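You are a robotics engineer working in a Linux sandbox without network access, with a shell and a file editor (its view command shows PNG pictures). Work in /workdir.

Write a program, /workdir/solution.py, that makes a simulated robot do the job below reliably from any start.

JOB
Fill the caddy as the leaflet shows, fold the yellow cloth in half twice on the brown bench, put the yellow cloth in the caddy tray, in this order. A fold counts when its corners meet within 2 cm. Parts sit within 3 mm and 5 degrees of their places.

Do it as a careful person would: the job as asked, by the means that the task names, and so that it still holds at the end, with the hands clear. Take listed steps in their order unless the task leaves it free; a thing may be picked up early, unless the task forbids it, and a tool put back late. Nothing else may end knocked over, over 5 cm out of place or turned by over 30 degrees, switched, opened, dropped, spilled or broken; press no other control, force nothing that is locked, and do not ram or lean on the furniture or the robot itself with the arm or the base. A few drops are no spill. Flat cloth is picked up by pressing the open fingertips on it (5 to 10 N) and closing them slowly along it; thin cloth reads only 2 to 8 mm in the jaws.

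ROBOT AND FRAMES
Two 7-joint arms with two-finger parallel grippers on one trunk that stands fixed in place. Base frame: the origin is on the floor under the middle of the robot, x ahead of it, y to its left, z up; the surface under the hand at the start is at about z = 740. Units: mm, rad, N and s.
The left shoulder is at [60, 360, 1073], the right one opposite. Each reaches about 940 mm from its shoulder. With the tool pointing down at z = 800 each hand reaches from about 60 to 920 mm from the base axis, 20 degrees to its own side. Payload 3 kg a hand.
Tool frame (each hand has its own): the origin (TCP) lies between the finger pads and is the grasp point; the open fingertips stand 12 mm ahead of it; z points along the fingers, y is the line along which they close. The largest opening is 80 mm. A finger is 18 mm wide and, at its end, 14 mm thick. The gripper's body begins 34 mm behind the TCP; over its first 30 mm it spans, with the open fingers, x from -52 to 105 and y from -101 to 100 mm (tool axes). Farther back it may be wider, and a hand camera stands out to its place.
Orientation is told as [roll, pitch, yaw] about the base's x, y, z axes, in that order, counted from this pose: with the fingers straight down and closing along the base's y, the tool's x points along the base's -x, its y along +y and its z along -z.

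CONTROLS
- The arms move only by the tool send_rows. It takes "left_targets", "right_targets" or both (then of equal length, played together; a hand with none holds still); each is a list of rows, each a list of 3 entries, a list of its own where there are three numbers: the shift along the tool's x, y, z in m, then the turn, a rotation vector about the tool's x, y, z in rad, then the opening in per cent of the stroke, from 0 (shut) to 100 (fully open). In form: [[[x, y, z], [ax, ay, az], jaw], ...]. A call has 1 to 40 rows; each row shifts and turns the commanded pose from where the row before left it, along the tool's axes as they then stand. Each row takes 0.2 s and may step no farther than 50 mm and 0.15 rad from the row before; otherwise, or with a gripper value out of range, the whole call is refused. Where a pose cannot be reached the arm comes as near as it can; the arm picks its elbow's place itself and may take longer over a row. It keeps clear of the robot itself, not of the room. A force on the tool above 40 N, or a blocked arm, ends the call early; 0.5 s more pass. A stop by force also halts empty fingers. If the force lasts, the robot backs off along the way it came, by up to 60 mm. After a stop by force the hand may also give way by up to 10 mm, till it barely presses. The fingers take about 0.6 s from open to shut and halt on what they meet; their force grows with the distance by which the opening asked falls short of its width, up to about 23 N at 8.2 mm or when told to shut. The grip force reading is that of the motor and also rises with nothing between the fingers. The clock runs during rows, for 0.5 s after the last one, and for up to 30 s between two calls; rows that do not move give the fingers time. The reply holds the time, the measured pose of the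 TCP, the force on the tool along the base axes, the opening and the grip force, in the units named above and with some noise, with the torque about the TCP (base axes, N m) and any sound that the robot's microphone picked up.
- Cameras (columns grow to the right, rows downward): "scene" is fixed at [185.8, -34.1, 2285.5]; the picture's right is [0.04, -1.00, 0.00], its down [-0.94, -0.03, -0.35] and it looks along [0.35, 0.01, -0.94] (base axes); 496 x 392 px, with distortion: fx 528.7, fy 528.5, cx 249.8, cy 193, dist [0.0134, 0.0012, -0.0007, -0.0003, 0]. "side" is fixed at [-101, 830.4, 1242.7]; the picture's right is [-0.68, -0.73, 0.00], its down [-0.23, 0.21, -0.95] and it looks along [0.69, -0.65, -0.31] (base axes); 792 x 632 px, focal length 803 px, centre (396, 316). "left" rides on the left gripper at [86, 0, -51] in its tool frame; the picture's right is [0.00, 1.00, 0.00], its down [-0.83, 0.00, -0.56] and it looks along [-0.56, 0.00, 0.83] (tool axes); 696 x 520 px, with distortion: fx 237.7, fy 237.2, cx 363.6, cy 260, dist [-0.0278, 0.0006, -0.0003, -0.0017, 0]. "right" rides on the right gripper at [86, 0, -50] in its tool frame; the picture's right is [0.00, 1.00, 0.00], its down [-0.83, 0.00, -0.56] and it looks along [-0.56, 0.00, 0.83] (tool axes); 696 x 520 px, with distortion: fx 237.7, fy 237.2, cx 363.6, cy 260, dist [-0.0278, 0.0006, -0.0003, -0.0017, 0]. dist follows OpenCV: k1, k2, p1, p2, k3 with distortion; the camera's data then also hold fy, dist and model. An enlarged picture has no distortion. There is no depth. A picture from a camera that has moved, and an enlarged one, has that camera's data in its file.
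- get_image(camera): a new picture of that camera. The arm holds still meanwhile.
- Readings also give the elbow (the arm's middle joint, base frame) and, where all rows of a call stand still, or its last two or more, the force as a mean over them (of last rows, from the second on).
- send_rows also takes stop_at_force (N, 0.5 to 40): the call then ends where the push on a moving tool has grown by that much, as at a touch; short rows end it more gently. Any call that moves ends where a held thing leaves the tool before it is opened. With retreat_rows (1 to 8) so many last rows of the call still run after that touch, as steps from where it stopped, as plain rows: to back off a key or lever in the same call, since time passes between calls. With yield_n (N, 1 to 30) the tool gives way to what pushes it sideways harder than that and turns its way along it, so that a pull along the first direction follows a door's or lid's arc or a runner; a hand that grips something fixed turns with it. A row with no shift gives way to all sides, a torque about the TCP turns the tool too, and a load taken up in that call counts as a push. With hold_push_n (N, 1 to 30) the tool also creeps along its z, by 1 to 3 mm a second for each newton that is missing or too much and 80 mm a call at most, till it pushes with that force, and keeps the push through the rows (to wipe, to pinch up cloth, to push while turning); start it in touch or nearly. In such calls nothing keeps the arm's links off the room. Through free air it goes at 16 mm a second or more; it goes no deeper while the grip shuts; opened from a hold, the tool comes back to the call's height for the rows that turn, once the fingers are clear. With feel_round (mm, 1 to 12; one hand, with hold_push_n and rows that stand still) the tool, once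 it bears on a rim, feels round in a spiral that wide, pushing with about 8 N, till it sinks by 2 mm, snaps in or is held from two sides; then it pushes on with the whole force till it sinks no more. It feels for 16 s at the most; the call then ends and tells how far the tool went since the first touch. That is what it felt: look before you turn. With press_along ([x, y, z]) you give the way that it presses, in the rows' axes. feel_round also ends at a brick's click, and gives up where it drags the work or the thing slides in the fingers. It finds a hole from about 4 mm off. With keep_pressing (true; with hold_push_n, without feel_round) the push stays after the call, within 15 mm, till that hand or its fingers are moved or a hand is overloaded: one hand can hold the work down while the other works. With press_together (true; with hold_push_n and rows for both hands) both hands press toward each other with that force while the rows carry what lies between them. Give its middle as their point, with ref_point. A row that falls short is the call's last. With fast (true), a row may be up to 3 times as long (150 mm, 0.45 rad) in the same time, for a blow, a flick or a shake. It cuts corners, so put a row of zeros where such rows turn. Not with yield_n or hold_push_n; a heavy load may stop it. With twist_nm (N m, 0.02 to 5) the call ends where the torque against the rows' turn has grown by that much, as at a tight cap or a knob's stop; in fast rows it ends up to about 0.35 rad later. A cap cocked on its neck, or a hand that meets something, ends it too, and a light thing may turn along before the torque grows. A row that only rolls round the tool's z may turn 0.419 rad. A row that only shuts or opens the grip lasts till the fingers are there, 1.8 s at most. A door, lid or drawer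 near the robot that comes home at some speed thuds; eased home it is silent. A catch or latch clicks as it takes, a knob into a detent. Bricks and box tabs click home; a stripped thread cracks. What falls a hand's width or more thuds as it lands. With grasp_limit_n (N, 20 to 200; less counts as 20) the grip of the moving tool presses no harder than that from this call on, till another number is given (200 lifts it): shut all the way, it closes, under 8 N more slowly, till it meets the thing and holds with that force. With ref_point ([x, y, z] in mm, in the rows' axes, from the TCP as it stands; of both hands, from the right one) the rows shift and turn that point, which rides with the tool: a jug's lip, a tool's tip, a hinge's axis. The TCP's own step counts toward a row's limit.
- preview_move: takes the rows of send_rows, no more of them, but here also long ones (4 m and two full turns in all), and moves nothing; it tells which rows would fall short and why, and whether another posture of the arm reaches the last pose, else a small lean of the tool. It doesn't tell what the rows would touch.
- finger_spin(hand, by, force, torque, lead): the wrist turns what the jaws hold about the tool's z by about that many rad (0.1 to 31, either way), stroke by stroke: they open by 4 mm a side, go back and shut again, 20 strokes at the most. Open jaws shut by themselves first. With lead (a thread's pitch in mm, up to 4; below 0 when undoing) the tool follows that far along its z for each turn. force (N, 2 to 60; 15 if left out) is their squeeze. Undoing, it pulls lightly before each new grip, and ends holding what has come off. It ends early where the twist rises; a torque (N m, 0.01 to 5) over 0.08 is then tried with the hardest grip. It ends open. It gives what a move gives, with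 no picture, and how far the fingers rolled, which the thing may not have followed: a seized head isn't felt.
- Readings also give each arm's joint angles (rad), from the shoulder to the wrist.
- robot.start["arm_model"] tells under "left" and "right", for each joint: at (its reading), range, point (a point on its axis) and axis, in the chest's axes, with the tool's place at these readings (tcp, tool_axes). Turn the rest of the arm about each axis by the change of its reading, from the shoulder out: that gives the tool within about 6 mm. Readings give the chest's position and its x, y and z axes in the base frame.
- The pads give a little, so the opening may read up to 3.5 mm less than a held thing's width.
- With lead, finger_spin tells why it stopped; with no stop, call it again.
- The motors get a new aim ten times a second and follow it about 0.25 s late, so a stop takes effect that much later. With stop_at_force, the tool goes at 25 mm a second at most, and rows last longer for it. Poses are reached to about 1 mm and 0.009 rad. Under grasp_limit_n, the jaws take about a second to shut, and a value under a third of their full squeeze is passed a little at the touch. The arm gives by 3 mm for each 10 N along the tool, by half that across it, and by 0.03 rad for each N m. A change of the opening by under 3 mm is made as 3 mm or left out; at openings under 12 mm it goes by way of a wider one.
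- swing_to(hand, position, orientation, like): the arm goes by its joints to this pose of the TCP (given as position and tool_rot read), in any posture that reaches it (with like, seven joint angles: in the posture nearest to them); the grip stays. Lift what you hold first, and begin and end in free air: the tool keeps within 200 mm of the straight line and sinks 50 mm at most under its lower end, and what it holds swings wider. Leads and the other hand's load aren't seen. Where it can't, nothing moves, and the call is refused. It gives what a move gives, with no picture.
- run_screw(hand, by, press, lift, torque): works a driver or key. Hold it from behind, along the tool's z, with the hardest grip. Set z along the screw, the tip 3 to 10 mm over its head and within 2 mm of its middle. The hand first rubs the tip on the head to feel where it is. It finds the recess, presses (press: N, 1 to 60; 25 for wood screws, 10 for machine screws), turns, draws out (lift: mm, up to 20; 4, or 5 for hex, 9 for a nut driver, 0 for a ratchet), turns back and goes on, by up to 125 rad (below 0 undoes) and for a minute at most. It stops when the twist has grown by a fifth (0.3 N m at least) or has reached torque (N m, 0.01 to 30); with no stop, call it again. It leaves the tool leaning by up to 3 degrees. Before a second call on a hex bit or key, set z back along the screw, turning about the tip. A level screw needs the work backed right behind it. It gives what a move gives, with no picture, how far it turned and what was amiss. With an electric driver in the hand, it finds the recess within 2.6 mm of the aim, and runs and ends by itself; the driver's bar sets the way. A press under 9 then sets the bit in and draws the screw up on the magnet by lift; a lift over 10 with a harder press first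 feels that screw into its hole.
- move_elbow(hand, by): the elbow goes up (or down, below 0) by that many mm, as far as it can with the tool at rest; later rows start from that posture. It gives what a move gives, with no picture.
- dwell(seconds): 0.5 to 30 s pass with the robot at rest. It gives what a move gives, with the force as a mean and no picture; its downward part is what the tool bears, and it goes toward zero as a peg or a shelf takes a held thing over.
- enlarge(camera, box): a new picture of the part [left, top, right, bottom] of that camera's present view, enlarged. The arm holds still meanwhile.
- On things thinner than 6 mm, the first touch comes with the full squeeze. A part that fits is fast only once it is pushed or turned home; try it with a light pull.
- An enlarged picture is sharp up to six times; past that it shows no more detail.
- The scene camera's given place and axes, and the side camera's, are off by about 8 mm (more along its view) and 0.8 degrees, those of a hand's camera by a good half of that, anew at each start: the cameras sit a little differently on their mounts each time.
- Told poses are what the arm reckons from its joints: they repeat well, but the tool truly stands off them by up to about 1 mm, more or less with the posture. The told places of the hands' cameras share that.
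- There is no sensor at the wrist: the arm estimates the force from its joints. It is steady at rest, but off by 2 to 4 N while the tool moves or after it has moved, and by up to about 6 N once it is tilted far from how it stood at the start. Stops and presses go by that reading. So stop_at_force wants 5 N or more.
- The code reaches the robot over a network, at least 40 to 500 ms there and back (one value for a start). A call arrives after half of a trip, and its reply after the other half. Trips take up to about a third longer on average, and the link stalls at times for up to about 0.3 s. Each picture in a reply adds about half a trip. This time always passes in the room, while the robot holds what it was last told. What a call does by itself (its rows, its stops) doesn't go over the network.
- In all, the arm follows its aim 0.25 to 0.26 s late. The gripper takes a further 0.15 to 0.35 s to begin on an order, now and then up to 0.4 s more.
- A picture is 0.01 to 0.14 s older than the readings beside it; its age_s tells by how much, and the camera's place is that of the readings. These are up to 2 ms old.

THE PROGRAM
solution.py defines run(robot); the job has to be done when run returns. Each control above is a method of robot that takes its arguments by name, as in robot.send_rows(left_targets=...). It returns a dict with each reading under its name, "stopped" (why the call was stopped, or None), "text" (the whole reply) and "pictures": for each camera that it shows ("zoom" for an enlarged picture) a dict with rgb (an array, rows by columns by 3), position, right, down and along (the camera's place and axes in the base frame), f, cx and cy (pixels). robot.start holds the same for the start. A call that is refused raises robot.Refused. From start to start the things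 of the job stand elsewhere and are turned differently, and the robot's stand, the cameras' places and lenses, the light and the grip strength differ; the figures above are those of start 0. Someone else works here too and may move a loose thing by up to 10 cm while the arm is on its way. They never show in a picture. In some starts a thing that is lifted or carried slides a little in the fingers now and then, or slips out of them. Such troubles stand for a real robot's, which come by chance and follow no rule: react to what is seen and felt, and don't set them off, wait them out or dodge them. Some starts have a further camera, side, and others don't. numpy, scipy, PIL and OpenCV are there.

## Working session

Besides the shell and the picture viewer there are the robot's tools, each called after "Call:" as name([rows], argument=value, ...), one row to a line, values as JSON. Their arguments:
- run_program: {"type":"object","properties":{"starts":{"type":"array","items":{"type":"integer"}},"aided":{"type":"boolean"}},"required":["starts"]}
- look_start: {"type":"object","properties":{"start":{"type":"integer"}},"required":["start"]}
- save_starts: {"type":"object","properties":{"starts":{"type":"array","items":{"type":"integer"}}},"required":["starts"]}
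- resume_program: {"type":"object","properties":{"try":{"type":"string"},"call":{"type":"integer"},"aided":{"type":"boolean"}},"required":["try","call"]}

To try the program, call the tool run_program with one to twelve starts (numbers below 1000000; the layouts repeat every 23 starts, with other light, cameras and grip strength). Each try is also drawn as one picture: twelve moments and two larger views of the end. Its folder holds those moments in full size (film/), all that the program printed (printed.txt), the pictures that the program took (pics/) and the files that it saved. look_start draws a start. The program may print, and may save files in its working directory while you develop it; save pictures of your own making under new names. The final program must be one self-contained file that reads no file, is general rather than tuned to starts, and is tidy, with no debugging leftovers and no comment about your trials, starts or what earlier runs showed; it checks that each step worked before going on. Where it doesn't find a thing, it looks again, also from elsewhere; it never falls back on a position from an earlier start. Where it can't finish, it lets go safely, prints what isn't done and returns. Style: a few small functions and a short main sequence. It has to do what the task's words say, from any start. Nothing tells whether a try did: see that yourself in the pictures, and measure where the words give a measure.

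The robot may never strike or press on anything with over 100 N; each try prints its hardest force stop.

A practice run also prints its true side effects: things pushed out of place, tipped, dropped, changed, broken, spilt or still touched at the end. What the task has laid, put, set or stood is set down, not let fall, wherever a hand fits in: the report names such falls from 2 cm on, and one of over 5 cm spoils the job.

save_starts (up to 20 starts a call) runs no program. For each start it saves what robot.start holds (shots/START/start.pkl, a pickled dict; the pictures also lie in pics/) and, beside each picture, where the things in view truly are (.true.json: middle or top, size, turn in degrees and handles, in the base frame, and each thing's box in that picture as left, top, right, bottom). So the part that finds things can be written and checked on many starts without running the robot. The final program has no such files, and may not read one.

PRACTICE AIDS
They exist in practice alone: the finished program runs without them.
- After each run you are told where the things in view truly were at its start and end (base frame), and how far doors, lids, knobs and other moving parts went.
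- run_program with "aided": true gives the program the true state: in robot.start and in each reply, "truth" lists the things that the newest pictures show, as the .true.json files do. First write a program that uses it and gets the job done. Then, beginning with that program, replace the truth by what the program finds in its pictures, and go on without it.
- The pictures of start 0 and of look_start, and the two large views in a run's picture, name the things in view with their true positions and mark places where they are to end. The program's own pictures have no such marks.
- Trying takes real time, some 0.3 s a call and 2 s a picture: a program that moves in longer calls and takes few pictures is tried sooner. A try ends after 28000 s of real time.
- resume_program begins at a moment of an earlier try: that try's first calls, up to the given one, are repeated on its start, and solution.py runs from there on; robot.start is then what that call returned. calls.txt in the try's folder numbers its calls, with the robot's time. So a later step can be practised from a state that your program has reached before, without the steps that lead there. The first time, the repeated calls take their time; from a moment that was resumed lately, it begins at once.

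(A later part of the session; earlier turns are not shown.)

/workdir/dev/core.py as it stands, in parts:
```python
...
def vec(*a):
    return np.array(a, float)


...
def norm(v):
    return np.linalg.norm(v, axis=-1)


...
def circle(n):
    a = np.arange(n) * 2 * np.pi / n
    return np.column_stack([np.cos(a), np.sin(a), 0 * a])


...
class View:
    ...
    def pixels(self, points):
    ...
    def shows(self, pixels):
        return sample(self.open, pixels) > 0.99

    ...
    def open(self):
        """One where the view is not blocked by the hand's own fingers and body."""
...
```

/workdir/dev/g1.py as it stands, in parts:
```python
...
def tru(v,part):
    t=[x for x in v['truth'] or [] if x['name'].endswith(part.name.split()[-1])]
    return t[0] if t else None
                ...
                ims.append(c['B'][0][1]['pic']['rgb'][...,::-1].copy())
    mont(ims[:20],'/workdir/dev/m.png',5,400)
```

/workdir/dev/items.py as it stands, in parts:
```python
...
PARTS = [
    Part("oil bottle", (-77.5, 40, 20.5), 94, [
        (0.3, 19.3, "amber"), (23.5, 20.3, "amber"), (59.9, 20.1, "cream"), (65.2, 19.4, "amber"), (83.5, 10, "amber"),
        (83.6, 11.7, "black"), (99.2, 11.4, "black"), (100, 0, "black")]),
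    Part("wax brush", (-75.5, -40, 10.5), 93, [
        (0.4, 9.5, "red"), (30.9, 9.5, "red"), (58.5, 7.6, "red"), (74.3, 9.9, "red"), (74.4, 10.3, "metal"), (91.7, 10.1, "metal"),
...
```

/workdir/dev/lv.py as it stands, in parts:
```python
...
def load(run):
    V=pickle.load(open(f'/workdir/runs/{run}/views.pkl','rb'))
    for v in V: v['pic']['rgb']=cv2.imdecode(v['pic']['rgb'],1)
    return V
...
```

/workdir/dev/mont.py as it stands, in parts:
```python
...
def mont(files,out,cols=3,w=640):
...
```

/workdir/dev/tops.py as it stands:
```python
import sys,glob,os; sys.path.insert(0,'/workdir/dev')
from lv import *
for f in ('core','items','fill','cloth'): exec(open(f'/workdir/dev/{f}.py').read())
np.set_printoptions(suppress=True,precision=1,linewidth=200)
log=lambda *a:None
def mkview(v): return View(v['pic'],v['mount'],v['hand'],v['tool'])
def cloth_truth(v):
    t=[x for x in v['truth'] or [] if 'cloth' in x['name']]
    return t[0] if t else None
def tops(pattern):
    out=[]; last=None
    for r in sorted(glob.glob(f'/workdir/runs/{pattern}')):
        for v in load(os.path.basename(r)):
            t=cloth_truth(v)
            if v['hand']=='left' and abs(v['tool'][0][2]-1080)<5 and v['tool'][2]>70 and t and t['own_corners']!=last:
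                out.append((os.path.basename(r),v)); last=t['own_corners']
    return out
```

Call:
run_program(starts=[0,1,3,7,15,18,58,59,64,2,4,5], aided=true)

```text
start 0: the program ran to its end; ended at 292 s after 180 calls; force stops 0; side effects: none; picture: runs/064_start0/film.png
truly, at the start (base frame, mm): door oil bottle middle [622.0, 206.0, 790.0], turned 21.0 degrees; round wax brush middle [636.0, 292.0, 800.0], turned -100.0 degrees; touch-up pen middle [712.0, 299.0, 796.0], turned -69.0 degrees; small wax tin middle [884.0, 330.0, 761.0], turned 20.0 degrees; filler stick middle [683.0, 347.0, 779.0], turned 173.0 degrees; lock graphite puffer middle [798.0, 406.0, 788.0], turned -1.0 degrees; yellow cloth middle [791.0, 4.0, 765.0], its own corners [[752.0, -11.0, 741.0], [830.0, -107.0, 746.0], [752.0, -44.0, 779.0], [753.0, 143.0, 741.0]], 20% lying open; brown bench top [871.0, 0.0, 740.0], turned -90.0 degrees; caddy tray top [790.0, -320.0, 748.0], turned -90.0 degrees; plywood caddy middle [730.0, -320.0, 762.0], turned -90.0 degrees
truly, at the end (base frame, mm): door oil bottle middle [653.0, -280.0, 798.0], turned -16.0 degrees; round wax brush middle [655.0, -360.0, 808.0], turned -108.0 degrees; touch-up pen middle [654.0, -424.0, 804.0], turned -29.0 degrees; small wax tin middle [594.0, -235.0, 769.0], turned -26.0 degrees; filler stick middle [591.0, -324.0, 787.0], turned 108.0 degrees; lock graphite puffer middle [592.0, -405.0, 796.0], turned -51.0 degrees; yellow cloth middle [791.0, 4.0, 765.0], its own corners [[752.0, -11.0, 741.0], [830.0, -107.0, 746.0], [752.0, -44.0, 779.0], [753.0, 143.0, 741.0]], 20% lying open; brown bench top [871.0, 0.0, 740.0], turned -90.0 degrees; caddy tray top [790.0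, -320.0, 748.0], turned -90.0 degrees; plywood caddy middle [730.0, -320.0, 762.0], turned -90.0 degrees

start 1: the program ran to its end; ended at 249 s after 166 calls; force stops 0; side effects: none; picture: runs/064_start1/film.png
truly, at the start (base frame, mm): door oil bottle middle [587.0, 335.0, 790.0], turned 36.0 degrees; round wax brush middle [849.0, 415.0, 800.0], turned -83.0 degrees; touch-up pen middle [739.0, 313.0, 796.0], turned -101.0 degrees; small wax tin middle [785.0, 642.0, 761.0], turned 128.0 degrees; filler stick middle [945.0, 463.0, 779.0], turned -108.0 degrees; lock graphite puffer middle [665.0, 331.0, 788.0], turned -121.0 degrees; yellow cloth middle [746.0, 227.0, 760.0], its own corners [[691.0, 232.0, 741.0], [744.0, 120.0, 741.0], [753.0, 212.0, 796.0], [802.0, 356.0, 741.0]], 25% lying open; brown bench top [871.0, 150.0, 740.0], turned -90.0 degrees; caddy tray top [790.0, -170.0, 748.0], turned -90.0 degrees; plywood caddy middle [730.0, -170.0, 762.0], turned -90.0 degrees
truly, at the end (base frame, mm): door oil bottle middle [653.0, -131.0, 798.0], turned -1.0 degrees; round wax brush middle [656.0, -210.0, 808.0], turned -140.0 degrees; touch-up pen middle [655.0, -273.0, 804.0], turned -108.0 degrees; small wax tin middle [596.0, -85.0, 769.0], turned 65.0 degrees; filler stick middle [592.0, -175.0, 787.0], turned 178.0 degrees; lock graphite puffer middle [592.0, -255.0, 796.0], turned -164.0 degrees; yellow cloth middle [746.0, 227.0, 760.0], its own corners [[691.0, 232.0, 741.0], [744.0, 120.0, 741.0], [753.0, 212.0, 796.0], [803.0, 356.0, 741.0]], 25% lying open; brown bench top [871.0, 150.0, 740.0], turned -90.0 degrees; caddy tray top [790.0, -170.0, 748.0], turned -90.0 degrees; plywood caddy middle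 [730.0, -170.0, 762.0], turned -90.0 degrees

start 3: the program ran to its end; ended at 290 s after 198 calls; force stops 0; side effects: none; picture: runs/064_start3/film.png
truly, at the start (base frame, mm): door oil bottle middle [695.0, 53.0, 790.0], turned -146.0 degrees; round wax brush middle [807.0, 117.0, 800.0], turned -95.0 degrees; touch-up pen middle [716.0, 190.0, 796.0], turned -69.0 degrees; small wax tin middle [614.0, 143.0, 761.0], turned -130.0 degrees; filler stick middle [587.0, 46.0, 779.0], turned 30.0 degrees; lock graphite puffer middle [621.0, 292.0, 788.0], turned -128.0 degrees; yellow cloth middle [761.0, -119.0, 761.0], its own corners [[713.0, -96.0, 741.0], [705.0, -219.0, 743.0], [727.0, -140.0, 796.0], [818.0, 14.0, 741.0]], 23% lying open; brown bench top [871.0, -150.0, 740.0], turned -90.0 degrees; caddy tray top [790.0, -470.0, 748.0], turned -90.0 degrees; plywood caddy middle [730.0, -470.0, 762.0], turned -90.0 degrees
truly, at the end (base frame, mm): door oil bottle middle [653.0, -431.0, 798.0], turned 178.0 degrees; round wax brush middle [654.0, -511.0, 808.0], turned -152.0 degrees; touch-up pen middle [656.0, -572.0, 804.0], turned -49.0 degrees; small wax tin middle [595.0, -386.0, 769.0], turned 165.0 degrees; filler stick middle [552.0, 9.0, 754.0], turned -44.0 degrees; lock graphite puffer middle [592.0, -555.0, 796.0], turned 177.0 degrees; yellow cloth middle [761.0, -119.0, 761.0], its own corners [[713.0, -96.0, 741.0], [705.0, -219.0, 743.0], [727.0, -140.0, 796.0], [818.0, 14.0, 741.0]], 23% lying open; brown bench top [871.0, -150.0, 740.0], turned -90.0 degrees; caddy tray top [790.0, -470.0, 748.0], turned -90.0 degrees; plywood caddy middle [730.0, -470.0, 762.0], turned -90.0 degrees

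start 7: the program ran to its end; ended at 410 s after 244 calls; force stops 0; side effects: none; picture: runs/064_start7/film.png
truly, at the start (base frame, mm): door oil bottle middle [708.0, 239.0, 790.0], turned -61.0 degrees; round wax brush middle [823.0, 245.0, 800.0], turned -53.0 degrees; touch-up pen middle [794.0, 165.0, 796.0], turned -64.0 degrees; small wax tin middle [932.0, 228.0, 761.0], turned 172.0 degrees; filler stick middle [565.0, 262.0, 779.0], turned -127.0 degrees; lock graphite puffer middle [663.0, 86.0, 788.0], turned 143.0 degrees; yellow cloth middle [796.0, -79.0, 766.0], its own corners [[746.0, -61.0, 747.0], [756.0, -187.0, 741.0], [731.0, -101.0, 759.0], [780.0, 44.0, 741.0]], 20% lying open; brown bench top [871.0, -150.0, 740.0], turned -90.0 degrees; caddy tray top [790.0, -470.0, 748.0], turned -90.0 degrees; plywood caddy middle [730.0, -470.0, 762.0], turned -90.0 degrees
truly, at the end (base frame, mm): door oil bottle middle [653.0, -429.0, 798.0], turned -111.0 degrees; round wax brush middle [690.0, -287.0, 751.0], turned 122.0 degrees; touch-up pen middle [655.0, -573.0, 804.0], turned -128.0 degrees; small wax tin middle [595.0, -386.0, 769.0], turned -99.0 degrees; filler stick middle [592.0, -475.0, 787.0], turned -180.0 degrees; lock graphite puffer middle [591.0, -556.0, 796.0], turned 135.0 degrees; yellow cloth middle [796.0, -79.0, 766.0], its own corners [[746.0, -61.0, 747.0], [756.0, -187.0, 741.0], [731.0, -101.0, 759.0], [780.0, 44.0, 741.0]], 20% lying open; brown bench top [871.0, -150.0, 740.0], turned -90.0 degrees; caddy tray top [790.0, -470.0, 748.0], turned -90.0 degrees; plywood caddy middle [730.0, -470.0, 762.0], turned -90.0 degrees

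start 15: the program ran to its end; ended at 496 s after 280 calls; force stops 0; side effects: none; picture: runs/064_start15/film.png
truly, at the start (base frame, mm): door oil bottle middle [752.0, 535.0, 790.0], turned -33.0 degrees; round wax brush middle [702.0, 457.0, 800.0], turned -58.0 degrees; touch-up pen middle [833.0, 324.0, 796.0], turned -97.0 degrees; small wax tin middle [835.0, 400.0, 761.0], turned -174.0 degrees; filler stick middle [702.0, 299.0, 779.0], turned 119.0 degrees; lock graphite puffer middle [603.0, 421.0, 788.0], turned -23.0 degrees; yellow cloth middle [792.0, 101.0, 762.0], its own corners [[739.0, 95.0, 747.0], [760.0, -27.0, 741.0], [739.0, 74.0, 778.0], [770.0, 214.0, 741.0]], 22% lying open; brown bench top [871.0, 50.0, 740.0], turned -90.0 degrees; caddy tray top [790.0, -270.0, 748.0], turned -90.0 degrees; plywood caddy middle [730.0, -270.0, 762.0], turned -90.0 degrees
truly, at the end (base frame, mm): door oil bottle middle [798.0, 583.0, 760.0], turned -44.0 degrees; round wax brush middle [655.0, -311.0, 808.0], turned -95.0 degrees; touch-up pen middle [655.0, -373.0, 804.0], turned -96.0 degrees; small wax tin middle [596.0, -184.0, 769.0], turned 135.0 degrees; filler stick middle [593.0, -276.0, 787.0], turned 75.0 degrees; lock graphite puffer middle [591.0, -355.0, 796.0], turned -79.0 degrees; yellow cloth middle [792.0, 101.0, 762.0], its own corners [[739.0, 95.0, 747.0], [760.0, -27.0, 741.0], [739.0, 74.0, 778.0], [770.0, 214.0, 741.0]], 22% lying open; brown bench top [871.0, 50.0, 740.0], turned -90.0 degrees; caddy tray top [790.0, -270.0, 748.0], turned -90.0 degrees; plywood caddy middle [730.0, -270.0, 762.0], turned -90.0 degrees

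start 18: the program ran to its end; ended at 477 s after 287 calls; force stops 0; side effects: none; picture: runs/064_start18/film.png
truly, at the start (base frame, mm): door oil bottle middle [765.0, 155.0, 790.0], turned -111.0 degrees; round wax brush middle [778.0, 39.0, 800.0], turned -121.0 degrees; touch-up pen middle [684.0, -129.0, 796.0], turned -83.0 degrees; small wax tin middle [774.0, -84.0, 761.0], turned -4.0 degrees; filler stick middle [615.0, -69.0, 779.0], turned 54.0 degrees; lock graphite puffer middle [854.0, 17.0, 788.0], turned 108.0 degrees; yellow cloth middle [747.0, -298.0, 766.0], its own corners [[696.0, -299.0, 743.0], [745.0, -418.0, 741.0], [705.0, -345.0, 800.0], [769.0, -152.0, 741.0]], 20% lying open; brown bench top [871.0, -350.0, 740.0], turned -90.0 degrees; caddy tray top [790.0, -670.0, 748.0], turned -90.0 degrees; plywood caddy middle [730.0, -670.0, 762.0], turned -90.0 degrees
truly, at the end (base frame, mm): door oil bottle middle [662.0, -738.0, 798.0], turned -178.0 degrees; round wax brush middle [688.0, -814.0, 808.0], turned 175.0 degrees; touch-up pen middle [705.0, -875.0, 804.0], turned -142.0 degrees; small wax tin middle [595.0, -712.0, 769.0], turned -45.0 degrees; filler stick middle [581.0, -631.0, 754.0], turned 16.0 degrees; lock graphite puffer middle [806.0, 36.0, 752.0], turned 71.0 degrees; yellow cloth middle [747.0, -298.0, 766.0], its own corners [[696.0, -299.0, 743.0], [745.0, -418.0, 741.0], [706.0, -345.0, 800.0], [769.0, -152.0, 741.0]], 20% lying open; brown bench top [871.0, -350.0, 740.0], turned -90.0 degrees; caddy tray top [806.0, -738.0, 748.0], turned -74.0 degrees; leaflet middle [1048.0, -304.0, 873.0], turned -79.0 degrees

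start 58: the program ran to its end; ended at 259 s after 158 calls; force stops 0; side effects: none; picture: runs/064_start58/film.png
truly, at the start (base frame, mm): door oil bottle middle [580.0, 206.0, 790.0], turned 114.0 degrees; round wax brush middle [640.0, 213.0, 800.0], turned -95.0 degrees; touch-up pen middle [682.0, 278.0, 796.0], turned -63.0 degrees; small wax tin middle [747.0, 190.0, 761.0], turned 97.0 degrees; filler stick middle [826.0, 345.0, 779.0], turned -176.0 degrees; lock graphite puffer middle [822.0, 207.0, 788.0], turned 142.0 degrees; yellow cloth middle [805.0, 23.0, 763.0], its own corners [[746.0, 23.0, 741.0], [790.0, -97.0, 741.0], [774.0, 8.0, 805.0], [857.0, 162.0, 741.0]], 22% lying open; brown bench top [871.0, -50.0, 740.0], turned -90.0 degrees; caddy tray top [790.0, -370.0, 748.0], turned -90.0 degrees; plywood caddy middle [730.0, -370.0, 762.0], turned -90.0 degrees
truly, at the end (base frame, mm): door oil bottle middle [653.0, -330.0, 798.0], turned 70.0 degrees; round wax brush middle [654.0, -411.0, 808.0], turned -84.0 degrees; touch-up pen middle [654.0, -474.0, 804.0], turned -50.0 degrees; small wax tin middle [595.0, -286.0, 769.0], turned 61.0 degrees; filler stick middle [592.0, -375.0, 787.0], turned 114.0 degrees; lock graphite puffer middle [591.0, -456.0, 796.0], turned 154.0 degrees; yellow cloth middle [805.0, 23.0, 763.0], its own corners [[746.0, 23.0, 741.0], [790.0, -97.0, 741.0], [774.0, 8.0, 805.0], [857.0, 162.0, 741.0]], 22% lying open; brown bench top [871.0, -50.0, 740.0], turned -90.0 degrees; caddy tray top [790.0, -370.0, 748.0], turned -90.0 degrees; plywood caddy middle [730.0, -370.0, 762.0], turned -90.0 degrees

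start 59: the program ran to its end; ended at 255 s after 175 calls; force stops 0; side effects: none; picture: runs/064_start59/film.png
truly, at the start (base frame, mm): door oil bottle middle [816.0, 440.0, 790.0], turned 172.0 degrees; round wax brush middle [861.0, 507.0, 800.0], turned -51.0 degrees; touch-up pen middle [744.0, 390.0, 796.0], turned -126.0 degrees; small wax tin middle [565.0, 453.0, 761.0], turned -119.0 degrees; filler stick middle [720.0, 521.0, 779.0], turned 25.0 degrees; lock graphite puffer middle [674.0, 582.0, 788.0], turned -133.0 degrees; yellow cloth middle [722.0, 199.0, 766.0], its own corners [[676.0, 191.0, 747.0], [703.0, 76.0, 741.0], [670.0, 160.0, 741.0], [735.0, 334.0, 741.0]], 18% lying open; brown bench top [871.0, 150.0, 740.0], turned -90.0 degrees; caddy tray top [790.0, -170.0, 748.0], turned -90.0 degrees; plywood caddy middle [730.0, -170.0, 762.0], turned -90.0 degrees
truly, at the end (base frame, mm): door oil bottle middle [654.0, -130.0, 798.0], turned 136.0 degrees; round wax brush middle [654.0, -209.0, 808.0], turned -116.0 degrees; touch-up pen middle [655.0, -272.0, 804.0], turned -130.0 degrees; small wax tin middle [596.0, -86.0, 769.0], turned -177.0 degrees; filler stick middle [592.0, -176.0, 787.0], turned -64.0 degrees; lock graphite puffer middle [592.0, -256.0, 796.0], turned 170.0 degrees; yellow cloth middle [720.0, 200.0, 764.0], its own corners [[675.0, 190.0, 741.0], [703.0, 76.0, 741.0], [668.0, 153.0, 741.0], [735.0, 334.0, 741.0]], 18% lying open; brown bench top [871.0, 150.0, 740.0], turned -90.0 degrees; caddy tray top [790.0, -170.0, 748.0], turned -90.0 degrees; plywood caddy middle [730.0, -170.0, 762.0], turned -90.0 degrees

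start 64: the program ran to its end; ended at 240 s after 147 calls; force stops 0; side effects: ck filler on the floor; picture: runs/064_start64/film.png
truly, at the start (base frame, mm): door oil bottle middle [765.0, 154.0, 790.0], turned -111.0 degrees; round wax brush middle [778.0, 39.0, 800.0], turned -121.0 degrees; touch-up pen middle [684.0, -129.0, 796.0], turned -83.0 degrees; small wax tin middle [774.0, -84.0, 761.0], turned -4.0 degrees; filler stick middle [615.0, -69.0, 779.0], turned 54.0 degrees; lock graphite puffer middle [854.0, 17.0, 788.0], turned 108.0 degrees; yellow cloth middle [747.0, -298.0, 766.0], its own corners [[696.0, -299.0, 743.0], [745.0, -418.0, 741.0], [705.0, -346.0, 800.0], [769.0, -153.0, 741.0]], 20% lying open; brown bench top [871.0, -350.0, 740.0], turned -90.0 degrees; caddy tray top [790.0, -670.0, 748.0], turned -90.0 degrees; plywood caddy middle [730.0, -670.0, 762.0], turned -90.0 degrees
truly, at the end (base frame, mm): door oil bottle middle [653.0, -631.0, 798.0], turned 166.0 degrees; round wax brush middle [656.0, -710.0, 808.0], turned 159.0 degrees; touch-up pen middle [656.0, -774.0, 804.0], turned -154.0 degrees; small wax tin middle [595.0, -586.0, 769.0], turned -60.0 degrees; filler stick middle [125.0, -600.0, 14.0], turned 84.0 degrees; lock graphite puffer middle [771.0, -461.0, 752.0], turned 53.0 degrees; yellow cloth middle [747.0, -298.0, 766.0], its own corners [[696.0, -299.0, 743.0], [745.0, -418.0, 741.0], [705.0, -346.0, 800.0], [769.0, -153.0, 741.0]], 20% lying open; brown bench top [871.0, -350.0, 740.0], turned -90.0 degrees; caddy tray top [790.0, -670.0, 748.0], turned -90.0 degrees; leaflet middle [1048.0, -304.0, 873.0], turned -79.0 degrees

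start 2: the program ran to its end; ended at 335 s after 236 calls; force stops 0; side effects: none; picture: runs/064_start2/film.png
truly, at the start (base frame, mm): door oil bottle middle [534.0, 279.0, 790.0], turned 48.0 degrees; round wax brush middle [727.0, 312.0, 800.0], turned -78.0 degrees; touch-up pen middle [812.0, 197.0, 796.0], turned -81.0 degrees; small wax tin middle [662.0, 412.0, 761.0], turned -42.0 degrees; filler stick middle [637.0, 186.0, 779.0], turned 105.0 degrees; lock graphite puffer middle [586.0, 180.0, 788.0], turned -64.0 degrees; yellow cloth middle [802.0, -29.0, 761.0], its own corners [[760.0, -23.0, 741.0], [789.0, -143.0, 741.0], [790.0, -53.0, 796.0], [819.0, 107.0, 741.0]], 22% lying open; brown bench top [871.0, -50.0, 740.0], turned -90.0 degrees; caddy tray top [790.0, -370.0, 748.0], turned -90.0 degrees; plywood caddy middle [730.0, -370.0, 762.0], turned -90.0 degrees
truly, at the end (base frame, mm): door oil bottle middle [654.0, -331.0, 798.0], turned -12.0 degrees; round wax brush middle [655.0, -410.0, 808.0], turned -89.0 degrees; touch-up pen middle [780.0, 157.0, 748.0], turned -39.0 degrees; small wax tin middle [595.0, -285.0, 769.0], turned -102.0 degrees; filler stick middle [593.0, -375.0, 787.0], turned 51.0 degrees; lock graphite puffer middle [591.0, -456.0, 796.0], turned -80.0 degrees; yellow cloth middle [802.0, -29.0, 761.0], its own corners [[760.0, -23.0, 741.0], [789.0, -143.0, 741.0], [790.0, -53.0, 796.0], [819.0, 107.0, 741.0]], 22% lying open; brown bench top [871.0, -50.0, 740.0], turned -90.0 degrees; caddy tray top [790.0, -370.0, 748.0], turned -90.0 degrees; plywood caddy middle [730.0, -370.0, 762.0], turned -90.0 degrees

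start 4: the program ran to its end; ended at 251 s after 142 calls; force stops 0; side effects: none; picture: runs/064_start4/film.png
truly, at the start (base frame, mm): door oil bottle middle [818.0, 129.0, 790.0], turned -75.0 degrees; round wax brush middle [642.0, 116.0, 800.0], turned -86.0 degrees; touch-up pen middle [749.0, 143.0, 796.0], turned -54.0 degrees; small wax tin middle [611.0, 218.0, 761.0], turned 141.0 degrees; filler stick middle [744.0, 325.0, 779.0], turned -95.0 degrees; lock graphite puffer middle [569.0, 46.0, 788.0], turned -174.0 degrees; yellow cloth middle [791.0, -99.0, 764.0], its own corners [[745.0, -99.0, 741.0], [783.0, -205.0, 741.0], [739.0, -134.0, 790.0], [820.0, 52.0, 758.0]], 21% lying open; brown bench top [871.0, -150.0, 740.0], turned -90.0 degrees; caddy tray top [790.0, -470.0, 748.0], turned -90.0 degrees; plywood caddy middle [730.0, -470.0, 762.0], turned -90.0 degrees
truly, at the end (base frame, mm): door oil bottle middle [530.0, -143.0, 760.0], turned -35.0 degrees; round wax brush middle [654.0, -511.0, 808.0], turned -140.0 degrees; touch-up pen middle [654.0, -574.0, 804.0], turned -10.0 degrees; small wax tin middle [595.0, -385.0, 769.0], turned 82.0 degrees; filler stick middle [592.0, -476.0, 787.0], turned 149.0 degrees; lock graphite puffer middle [591.0, -556.0, 796.0], turned -175.0 degrees; yellow cloth middle [791.0, -99.0, 764.0], its own corners [[745.0, -99.0, 741.0], [783.0, -205.0, 741.0], [739.0, -134.0, 790.0], [820.0, 52.0, 758.0]], 21% lying open; brown bench top [871.0, -150.0, 740.0], turned -90.0 degrees; caddy tray top [790.0, -470.0, 748.0], turned -90.0 degrees; plywood caddy middle [730.0, -470.0, 762.0], turned -90.0 degrees

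start 5: the program ran to its end; ended at 291 s after 189 calls; force stops 0; side effects: none; picture: runs/064_start5/film.png
truly, at the start (base frame, mm): door oil bottle middle [827.0, 321.0, 790.0], turned 24.0 degrees; round wax brush middle [752.0, 148.0, 800.0], turned -89.0 degrees; touch-up pen middle [706.0, 103.0, 796.0], turned -119.0 degrees; small wax tin middle [887.0, 171.0, 761.0], turned 95.0 degrees; filler stick middle [674.0, -3.0, 779.0], turned 170.0 degrees; lock graphite puffer middle [660.0, 357.0, 788.0], turned -116.0 degrees; yellow cloth middle [824.0, -110.0, 764.0], its own corners [[766.0, -104.0, 743.0], [788.0, -232.0, 741.0], [801.0, -138.0, 808.0], [848.0, 10.0, 741.0]], 21% lying open; brown bench top [871.0, -150.0, 740.0], turned -90.0 degrees; caddy tray top [790.0, -470.0, 748.0], turned -90.0 degrees; plywood caddy middle [730.0, -470.0, 762.0], turned -90.0 degrees
truly, at the end (base frame, mm): door oil bottle middle [653.0, -430.0, 798.0], turned -49.0 degrees; round wax brush middle [655.0, -511.0, 808.0], turned 134.0 degrees; touch-up pen middle [655.0, -574.0, 804.0], turned 45.0 degrees; small wax tin middle [595.0, -385.0, 769.0], turned 26.0 degrees; filler stick middle [592.0, -475.0, 787.0], turned 138.0 degrees; lock graphite puffer middle [591.0, -556.0, 796.0], turned -157.0 degrees; yellow cloth middle [824.0, -110.0, 764.0], its own corners [[766.0, -104.0, 743.0], [788.0, -232.0, 741.0], [801.0, -138.0, 808.0], [848.0, 10.0, 741.0]], 21% lying open; brown bench top [871.0, -150.0, 740.0], turned -90.0 degrees; caddy tray top [790.0, -470.0, 748.0], turned -90.0 degrees; plywood caddy middle [730.0, -470.0, 762.0], turned -90.0 degrees
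```

```bash
cd /workdir; for r in runs/064*; do echo == $r; awk '/PLAN/{p=$0} /carry/{c=$0} /STOPPED|TROUBLE|SHORT|MOVED|Traceback/{ if(p!=""){print "   " p; print "   " c; p=""}; print}' $r/log.txt | sed 's/; the commanded pose is now the measured one//; s/STOPPED stopped in//' | grep -v "did not get there" | cut -c1-170 | head -22; done
```

```text
== runs/064_start0
== runs/064_start1
== runs/064_start15
   [21 c15] PLAN oil bottle 12.5 left [ 15.  24. -45.] [ 654.33 -229.7   748.  ]
   [36 c23] carry 143.5
[38 c24]  row 6 (left hand): the held thing left the tool
[38 c24] SHORT [750.  535.1 973.4] [ 653.59 -229.99  903.3 ] []
[40 c26] TROUBLE TRUE [798.0, 583.0, 760.0] tilt 90 z [738.0, 782.0]
   [59 c38] PLAN oil bottle 16.5 left [ 22.  17. -45.] [ 654.5 -230.   748. ]
   [36 c23] carry 143.5
[67 c40] TROUBLE the oil bottle is gone 47.2 80.0 TRUE [798.0, 583.0, 760.0] tilt 90 z [738.0, 782.0]
[71 c43] TROUBLE TRUE [798.0, 583.0, 760.0] tilt 90 z [738.0, 782.0]
   [90 c55] PLAN oil bottle 16.5 left [ 22.  17. -45.] [ 654.5 -230.   748. ]
   [36 c23] carry 143.5
[99 c57] TROUBLE the oil bottle is gone 47.2 80.0 TRUE [798.0, 583.0, 760.0] tilt 90 z [738.0, 782.0]
[103 c60] TROUBLE TRUE [798.0, 583.0, 760.0] tilt 90 z [738.0, 782.0]
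   [122 c72] PLAN oil bottle 16.5 left [ 22.  17. -45.] [ 654.5 -230.   748. ]
   [36 c23] carry 143.5
[130 c74] TROUBLE the oil bottle is gone 47.2 80.0 TRUE [798.0, 583.0, 760.0] tilt 90 z [738.0, 782.0]
[134 c77] TROUBLE TRUE [798.0, 583.0, 760.0] tilt 90 z [738.0, 782.0]
   [154 c89] PLAN oil bottle 16.5 left [ 22.  17. -45.] [ 654.5 -230.   748. ]
   [36 c23] carry 143.5
[162 c91] TROUBLE the oil bottle is gone 47.2 80.0 TRUE [798.0, 583.0, 760.0] tilt 90 z [738.0, 782.0]
[166 c94] TROUBLE TRUE [798.0, 583.0, 760.0] tilt 90 z [738.0, 782.0]
   [186 c106] PLAN oil bottle 16.5 left [ 22.  17. -45.] [ 654.5 -230.   748. ]
== runs/064_start18
   [156 c85] PLAN filler stick 9.0 right [22. 28. -1.] [ 591.14 -674.97  748.  ]
   [167 c93] carry 73.5
[174 c96] TROUBLE the caddy is no longer at its place 80.0 27.0 TRUE [594.0, -672.0, 822.0] tilt 3 z [782.0, 863.0]
[181 c100] TROUBLE TRUE [581.0, -630.0, 755.0] tilt 89 z [738.0, 773.0]
   [188 c106] PLAN filler stick 6.8 right [ 22. -24.  12.] [ 616.82 -800.36  748.  ]
   [167 c93] carry 73.5
[195 c108] TROUBLE the filler stick is gone 80.0 52.0 TRUE [581.0, -631.0, 754.0] tilt 89 z [737.0, 772.0]
[199 c111] TROUBLE TRUE [581.0, -631.0, 754.0] tilt 89 z [737.0, 772.0]
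   [206 c117] PLAN filler stick 6.8 right [ 22. -24.  12.] [ 616.82 -800.36  748.  ]
   [167 c93] carry 73.5
[213 c119] TROUBLE the filler stick is gone 80.0 52.0 TRUE [581.0, -631.0, 754.0] tilt 89 z [737.0, 772.0]
[217 c122] TROUBLE TRUE [581.0, -631.0, 754.0] tilt 89 z [737.0, 772.0]
   [228 c131] PLAN filler stick 6.8 right [ 22. -25.  12.] [ 616.82 -800.36  748.  ]
   [167 c93] carry 73.5
[234 c133] TROUBLE the filler stick is gone 80.0 52.0 TRUE [581.0, -631.0, 754.0] tilt 89 z [737.0, 772.0]
[238 c136] TROUBLE TRUE [581.0, -631.0, 754.0] tilt 89 z [737.0, 772.0]
   [244 c142] PLAN filler stick 6.8 right [ 22. -24.  12.] [ 616.82 -800.36  748.  ]
   [167 c93] carry 73.5
[252 c144] TROUBLE the filler stick is gone 80.0 52.0 TRUE [581.0, -631.0, 754.0] tilt 89 z [737.0, 772.0]
[256 c147] TROUBLE TRUE [581.0, -631.0, 754.0] tilt 89 z [737.0, 772.0]
   [267 c156] PLAN filler stick 6.8 right [ 22. -25.  12.] [ 616.82 -800.36  748.  ]
   [167 c93] carry 73.5
== runs/064_start2
   [96 c65] PLAN touch-up pen 18.1 left [  8. -12. -35.] [575.   0. 740.]
   [107 c73] carry 46.0
[109 c74]  row 5 (left hand): the held thing left the tool
[109 c74] SHORT [766.1 158.4 874.4] [575.37  -0.1  869.33] []
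[112 c77] TROUBLE TRUE [780.0, 157.0, 748.0] tilt 90 z [736.0, 760.0]
   [118 c83] PLAN touch-up pen -4.8 right [  8. -16.  35.] [575.   0. 740.]
   [107 c73] carry 46.0
[124 c85] TROUBLE the touch-up pen is gone 80.0 41.0 TRUE [780.0, 157.0, 748.0] tilt 90 z [736.0, 760.0]
[127 c88] TROUBLE TRUE [780.0, 157.0, 748.0] tilt 90 z [736.0, 760.0]
   [134 c94] PLAN touch-up pen -3.1 right [  8. -16.  35.] [575.   0. 740.]
   [107 c73] carry 46.0
[140 c96] TROUBLE the touch-up pen is gone 80.0 41.0 TRUE [780.0, 157.0, 748.0] tilt 90 z [736.0, 760.0]
[144 c99] TROUBLE TRUE [780.0, 157.0, 748.0] tilt 90 z [736.0, 760.0]
   [150 c105] PLAN touch-up pen -3.1 right [  8. -16.  35.] [575.   0. 740.]
   [107 c73] carry 46.0
[157 c107] TROUBLE the touch-up pen is gone 80.0 41.0 TRUE [780.0, 157.0, 748.0] tilt 90 z [736.0, 760.0]
[160 c110] TROUBLE TRUE [780.0, 157.0, 748.0] tilt 90 z [736.0, 760.0]
   [166 c116] PLAN touch-up pen -2.3 right [  0. -26.  35.] [575.   0. 740.]
   [107 c73] carry 46.0
[173 c118] TROUBLE the touch-up pen is gone 80.0 41.0 TRUE [780.0, 157.0, 748.0] tilt 90 z [736.0, 760.0]
[176 c121] TROUBLE TRUE [780.0, 157.0, 748.0] tilt 90 z [736.0, 760.0]
   [182 c127] PLAN touch-up pen -3.1 right [  8. -16.  35.] [575.   0. 740.]
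== runs/064_start3
   [131 c84] PLAN filler stick 10.3 right [22. 38. -2.] [ 590.4 -474.6  748. ]
   [140 c92] carry 73.5
[142 c93]  row 5 (right hand): the held thing left the tool
[142 c93] SHORT [585.8  11.4 867.6] [ 590.39 -475.17  863.3 ] []
[145 c96] TROUBLE TRUE [552.0, 9.0, 754.0] tilt 89 z [736.0, 773.0]
   [152 c102] PLAN filler stick 10.3 right [22. 38. -2.] [ 589.5 -477.   748. ]
   [140 c92] carry 73.5
[158 c104] TROUBLE the filler stick is gone 80.0 52.5 TRUE [552.0, 9.0, 754.0] tilt 89 z [736.0, 773.0]
[161 c107] TROUBLE TRUE [552.0, 9.0, 754.0] tilt 89 z [736.0, 773.0]
   [168 c113] PLAN filler stick 10.3 right [22. 38. -2.] [ 589.5 -477.   748. ]
   [140 c92] carry 73.5
[174 c115] TROUBLE the filler stick is gone 80.0 52.5 TRUE [552.0, 9.0, 754.0] tilt 89 z [736.0, 773.0]
[177 c118] TROUBLE TRUE [552.0, 9.0, 754.0] tilt 89 z [736.0, 773.0]
   [184 c124] PLAN filler stick 10.3 right [22. 38. -2.] [ 589.5 -477.   748. ]
   [140 c92] carry 73.5
[190 c126] TROUBLE the filler stick is gone 80.0 52.5 TRUE [552.0, 9.0, 754.0] tilt 89 z [736.0, 773.0]
[193 c129] TROUBLE TRUE [552.0, 9.0, 754.0] tilt 89 z [736.0, 773.0]
   [199 c135] PLAN filler stick 10.3 right [22. 38. -2.] [ 589.5 -477.   748. ]
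   [140 c92] carry 73.5
[206 c137] TROUBLE the filler stick is gone 80.0 52.5 TRUE [552.0, 9.0, 754.0] tilt 89 z [736.0, 773.0]
[209 c140] TROUBLE TRUE [552.0, 9.0, 754.0] tilt 89 z [736.0, 773.0]
   [215 c146] PLAN filler stick 10.3 right [22. 38. -2.] [ 589.5 -477.   748. ]
== runs/064_start4
   [20 c15] PLAN oil bottle 10.5 left [  0. -17. -41.] [575. -80. 740.]
   [34 c23] carry 76.0
[39 c24]  row 20 (left hand): the held thing left the tool
[39 c24] SHORT [575.  -80.  876.8] [575.39 -79.91 876.01] []
[42 c27] TROUBLE TRUE [530.0, -143.0, 760.0] tilt 90 z [733.0, 786.0]
== runs/064_start5
== runs/064_start58
== runs/064_start59
   [124 c82] PLAN wax tin 15.1 left [ 28.  11. -40.] [595.55 -86.02 748.  ]
   [134 c90] carry 73.5
[136 c91]  row 5 (left hand): the held thing left the tool
[136 c91] SHORT [564.6 421.9 841.6] [595.84 -86.26 837.04] []
[139 c94] TROUBLE TRUE [564.0, 461.0, 761.0] tilt 0 z [740.0, 783.0]
== runs/064_start64
   [148 c85] PLAN filler stick 9.0 right [22. 28. -1.] [ 591.65 -675.62  748.  ]
   [159 c93] carry 73.5
[164 c94]  row 22 (right hand): the held thing left the tool
[164 c94] SHORT [ 599.6 -514.9  866.5] [ 591.78 -676.02  862.52] []
[167 c97] TROUBLE TRUE [125.0, -600.0, 14.0] tilt 89 z [-1.0, 30.0]
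   [182 c109] PLAN graphite puffer 8.9 right [41. 26. -7.] [ 589.5 -759.   748. ]
   [196 c117] carry 133.5
[203 c118]  row 29 (right hand): the held thing left the tool
[203 c118] SHORT [ 676.1 -501.8  928.1] [ 590.02 -758.99  864.57] []
[205 c120] TROUBLE TRUE [771.0, -461.0, 752.0] tilt 90 z [739.0, 765.0]
[220 c132] TROUBLE the graphite puffer cannot be reached 80.2 80.2 TRUE [771.0, -461.0, 752.0] tilt 90 z [739.0, 765.0]
[224 c134] TROUBLE TRUE [771.0, -461.0, 752.0] tilt 90 z [739.0, 765.0]
[224 c134] TROUBLE the graphite puffer cannot be reached 80.2 80.2 TRUE [771.0, -461.0, 752.0] tilt 90 z [739.0, 765.0]
[227 c136] TROUBLE TRUE [771.0, -461.0, 752.0] tilt 90 z [739.0, 765.0]
[227 c136] TROUBLE the graphite puffer cannot be reached 80.2 80.2 TRUE [771.0, -461.0, 752.0] tilt 90 z [739.0, 765.0]
[230 c138] TROUBLE TRUE [771.0, -461.0, 752.0] tilt 90 z [739.0, 765.0]
[230 c138] TROUBLE the graphite puffer cannot be reached 80.2 80.2 TRUE [771.0, -461.0, 752.0] tilt 90 z [739.0, 765.0]
[232 c140] TROUBLE TRUE [771.0, -461.0, 752.0] tilt 90 z [739.0, 765.0]
[232 c140] TROUBLE the graphite puffer cannot be reached 80.2 80.2 TRUE [771.0, -461.0, 752.0] tilt 90 z [739.0, 765.0]
[235 c142] TROUBLE TRUE [771.0, -461.0, 752.0] tilt 90 z [739.0, 765.0]
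[235 c142] TROUBLE the graphite puffer cannot be reached 80.2 80.2 TRUE [771.0, -461.0, 752.0] tilt 90 z [739.0, 765.0]
[237 c144] TROUBLE TRUE [771.0, -461.0, 752.0] tilt 90 z [739.0, 765.0]
== runs/064_start7
   [83 c48] PLAN wax brush 15.0 right [  0.  35. -54.] [ 652.77 -510.73  748.  ]
   [96 c56] carry 133.5
[101 c57]  row 22 (right hand): the held thing left the tool
[101 c57] SHORT [ 630.8 -373.3  967. ] [ 652.58 -511.02  901.12] []
[104 c59] TROUBLE TRUE [690.0, -287.0, 751.0] tilt 89 z [735.0, 766.0]
   [111 c65] PLAN wax brush 15.0 right [  0.   6. -54.] [ 654.5 -510.   748. ]
   [96 c56] carry 133.5
[120 c69] TROUBLE the wax brush has been moved 79.8 46.0 TRUE [690.0, -287.0, 751.0] tilt 89 z [735.0, 766.0]
[124 c72] TROUBLE TRUE [690.0, -287.0, 751.0] tilt 89 z [735.0, 766.0]
   [124 c72] PLAN wax brush 15.0 right [  0.   7. -54.] [ 654.5 -510.   748. ]
   [96 c56] carry 133.5
[128 c76] TROUBLE the wax brush has been moved 79.8 46.0 TRUE [690.0, -287.0, 751.0] tilt 89 z [735.0, 766.0]
[132 c79] TROUBLE TRUE [690.0, -287.0, 751.0] tilt 89 z [735.0, 766.0]
   [132 c79] PLAN wax brush 15.0 right [  0.   7. -54.] [ 654.5 -510.   748. ]
   [96 c56] carry 133.5
[135 c83] TROUBLE the wax brush has been moved 79.8 46.0 TRUE [690.0, -287.0, 751.0] tilt 89 z [735.0, 766.0]
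[139 c86] TROUBLE TRUE [690.0, -287.0, 751.0] tilt 89 z [735.0, 766.0]
   [139 c86] PLAN wax brush 15.0 right [  0.   7. -54.] [ 654.5 -510.   748. ]
   [96 c56] carry 133.5
[142 c90] TROUBLE the wax brush has been moved 79.8 46.0 TRUE [690.0, -287.0, 751.0] tilt 89 z [735.0, 766.0]
[146 c93] TROUBLE TRUE [690.0, -287.0, 751.0] tilt 89 z [735.0, 766.0]
   [146 c93] PLAN wax brush 15.0 right [  0.   7. -54.] [ 654.5 -510.   748. ]
```

```bash
cd /workdir; grep -h INSERT runs/064*/log.txt | awk '{print $4,$5,$6 $7, ($8>8?"ok":"RIM")}' | sort | uniq -c; grep -h "slide" runs/064*/log.txt | sed 's/.*slide //; s/\] \[/ /g; s/\[/ /g' | awk '$4<-2.5 || $1<0.55 {print $1,$2,$3,$4,$5,$6,$(NF-3)}' | tr '\n' '|'
```

```text
      1 filler stick (-1.2,0) ok
      4 filler stick (0,0) RIM
      8 filler stick (0,0) ok
      2 graphite puffer (0,0) RIM
     10 graphite puffer (0,0) ok
     10 oil bottle (0,0) ok
     11 touch-up pen (0,0) ok
     11 wax brush (0,0) ok
      2 wax tin (0,0) RIM
     12 wax tin (0,0) ok
0.79 -0.06 -0.66 -8.33 -0.02 0.23 0|0.68 -1.45 1.51 -29.6 4.97 -0.48 3|0.66 -0.48 -0.63 -3.66 0.15 -0.18 0|0.53 0.68 -1.46 0.03 -0.51 -0.6 1|0.54 -0.7 0.84 0.37 0.05 0.57 0|0.51 1.01 1.04 2.24 -0.59 0.18 0|0.7 1.4 -1.8 -2.62 -0.36 -0.17 1|0.67 1.22 -0.92 -17.04 -0.1 0.02 1|0.38 0.26 -2.37 -25.42 -0.04 -0.26 1|
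```

```bash
cd /workdir
cd dev; cat > g5.py <<'E'
from g1 import *
ims=[]
for r in sorted(glob.glob('/workdir/runs/064*'))+sorted(glob.glob('/workdir/runs/007*')):
    run=os.path.basename(r); done=set()
    for v in load(run):
        for p in PARTS:
            t=tru(v,p)
            if t and t['tilt']>30 and t['centre'][2]>700 and p not in done and 'dist' in v['pic'] and v['tool'][0][2]>990:
                V=mkview(v); c=vec(*t['centre']); px=V.pixels(c)
                if norm(c-V.eye)<480 and V.shows(px[None])[0]:
                    done.add(p); im=v['pic']['rgb'][...,::-1].copy(); cv2.circle(im,tuple(px.astype(int)),50,(0,0,255),1); cv2.putText(im,f"{run} c{v['call']} {p.name}",(5,22),0,.8,(0,0,255),2); ims.append(im); print(run,v['call'],t)
mont(ims,'/workdir/dev/m.png',4,500)
E
python g5.py | cut -c1-220; python - <<'E'
import pickle
s=pickle.load(open('/workdir/shots/0/start.pkl','rb'))
for h in ('left','right'): print([j['range'] for j in s['arm_model'][h]['joints']] if 'joints' in s['arm_model'][h] else s['arm_model'][h].keys())
E
cat kin.py | head -50
```

```text
064_start15 34 {'name': 'door oil bottle', 'centre': [798.0, 583.0, 760.0], 'size': [40.0, 40.0, 100.0], 'yaw': -44.0, 'tilt': 90, 'foot_top_z': [738.0, 782.0]}
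064_start18 103 {'name': 'filler stick', 'centre': [581.0, -631.0, 754.0], 'size': [29.0, 29.0, 78.0], 'yaw': 16.0, 'tilt': 89, 'foot_top_z': [737.0, 772.0]}
064_start18 211 {'name': 'lock graphite puffer', 'centre': [806.0, 36.0, 752.0], 'size': [24.0, 24.0, 96.0], 'yaw': 71.0, 'tilt': 90, 'foot_top_z': [735.0, 769.0]}
064_start3 101 {'name': 'filler stick', 'centre': [552.0, 9.0, 754.0], 'size': [29.0, 29.0, 78.0], 'yaw': -44.0, 'tilt': 89, 'foot_top_z': [736.0, 773.0]}
064_start4 30 {'name': 'door oil bottle', 'centre': [530.0, -143.0, 760.0], 'size': [40.0, 40.0, 100.0], 'yaw': -35.0, 'tilt': 90, 'foot_top_z': [733.0, 786.0]}
064_start64 123 {'name': 'lock graphite puffer', 'centre': [771.0, -461.0, 752.0], 'size': [24.0, 24.0, 96.0], 'yaw': 53.0, 'tilt': 90, 'foot_top_z': [739.0, 765.0]}
064_start7 62 {'name': 'round wax brush', 'centre': [690.0, -287.0, 751.0], 'size': [23.0, 23.0, 121.0], 'yaw': 122.0, 'tilt': 89, 'foot_top_z': [735.0, 766.0]}
007_start0 233 {'name': 'lock graphite puffer', 'centre': [668.0, 99.0, 752.0], 'size': [24.0, 24.0, 96.0], 'yaw': 4.0, 'tilt': 90, 'foot_top_z': [735.0, 769.0]}
007_start1 298 {'name': 'lock graphite puffer', 'centre': [599.0, -364.0, 752.0], 'size': [24.0, 24.0, 96.0], 'yaw': -179.0, 'tilt': 90, 'foot_top_z': [739.0, 765.0]}
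007_start7 190 {'name': 'lock graphite puffer', 'centre': [644.0, 36.0, 752.0], 'size': [24.0, 24.0, 96.0], 'yaw': -84.0, 'tilt': 90, 'foot_top_z': [737.0, 767.0]}
dict_keys(['at', 'range', 'point', 'axis', 'slides', 'tcp', 'tool_axes'])
dict_keys(['at', 'range', 'point', 'axis', 'slides', 'tcp', 'tool_axes'])
import pickle,sys; sys.path.insert(0,'/workdir')
import numpy as np
from solution import *
S=pickle.load(open('/workdir/shots/1/start.pkl','rb')); M=S['arm_model']; chest=np.array(S['chest position'],float)
def fk(h,q):
    m=M[h]; R=np.eye(3); t=np.zeros(3); pts=[]
    for k in range(7):
        a=np.array(m['axis'][k],float); p=np.array(m['point'][k],float)
        pts.append(R@p+t+chest)
        r=turn(a/np.linalg.norm(a)*(q[k]-m['at'][k])); t=t+R@(p-r@p); R=R@r
    return R@np.array(m['tcp'])+t+chest, R@np.array(m['tool_axes']).T, pts
def ik(h,pos,axes,n=60,seed=0):
    lo,hi=np.array(M[h]['range']).T; rng=np.random.default_rng(seed); out=[]
    for _ in range(n):
        def f(q):
            p,R,_=fk(h,q); return np.r_[(p-pos)/100,Rotation.from_matrix(axes.T@R).as_rotvec()*3]
        r=least_squares(f,rng.uniform(lo,hi),bounds=(lo,hi),max_nfev=60)
        if r.cost<1e-5: out.append((min((r.x-lo).min(),(hi-r.x).min()),r.x,fk(h,r.x)[2][3]))
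    return sorted(out,key=lambda o:-o[0])
if __name__=='__main__':
    np.set_printoptions(precision=2,suppress=True,linewidth=200)
    print(M['left']['range']); print(fk('left',S['left_joint angles'])[:2],S['left_position'])
    for h,y in (('left',242),('right',138),('left',60),('right',-45)):
        for lean in (0.7,1.05):
            a=cloth_axes(h,0,0.15,lean)
            for m,q,e in ik(h,vec(490,y,740)-12*a[:,2],a,24)[:4]: print(h,y,lean,round(m,2),q,e.round())
```

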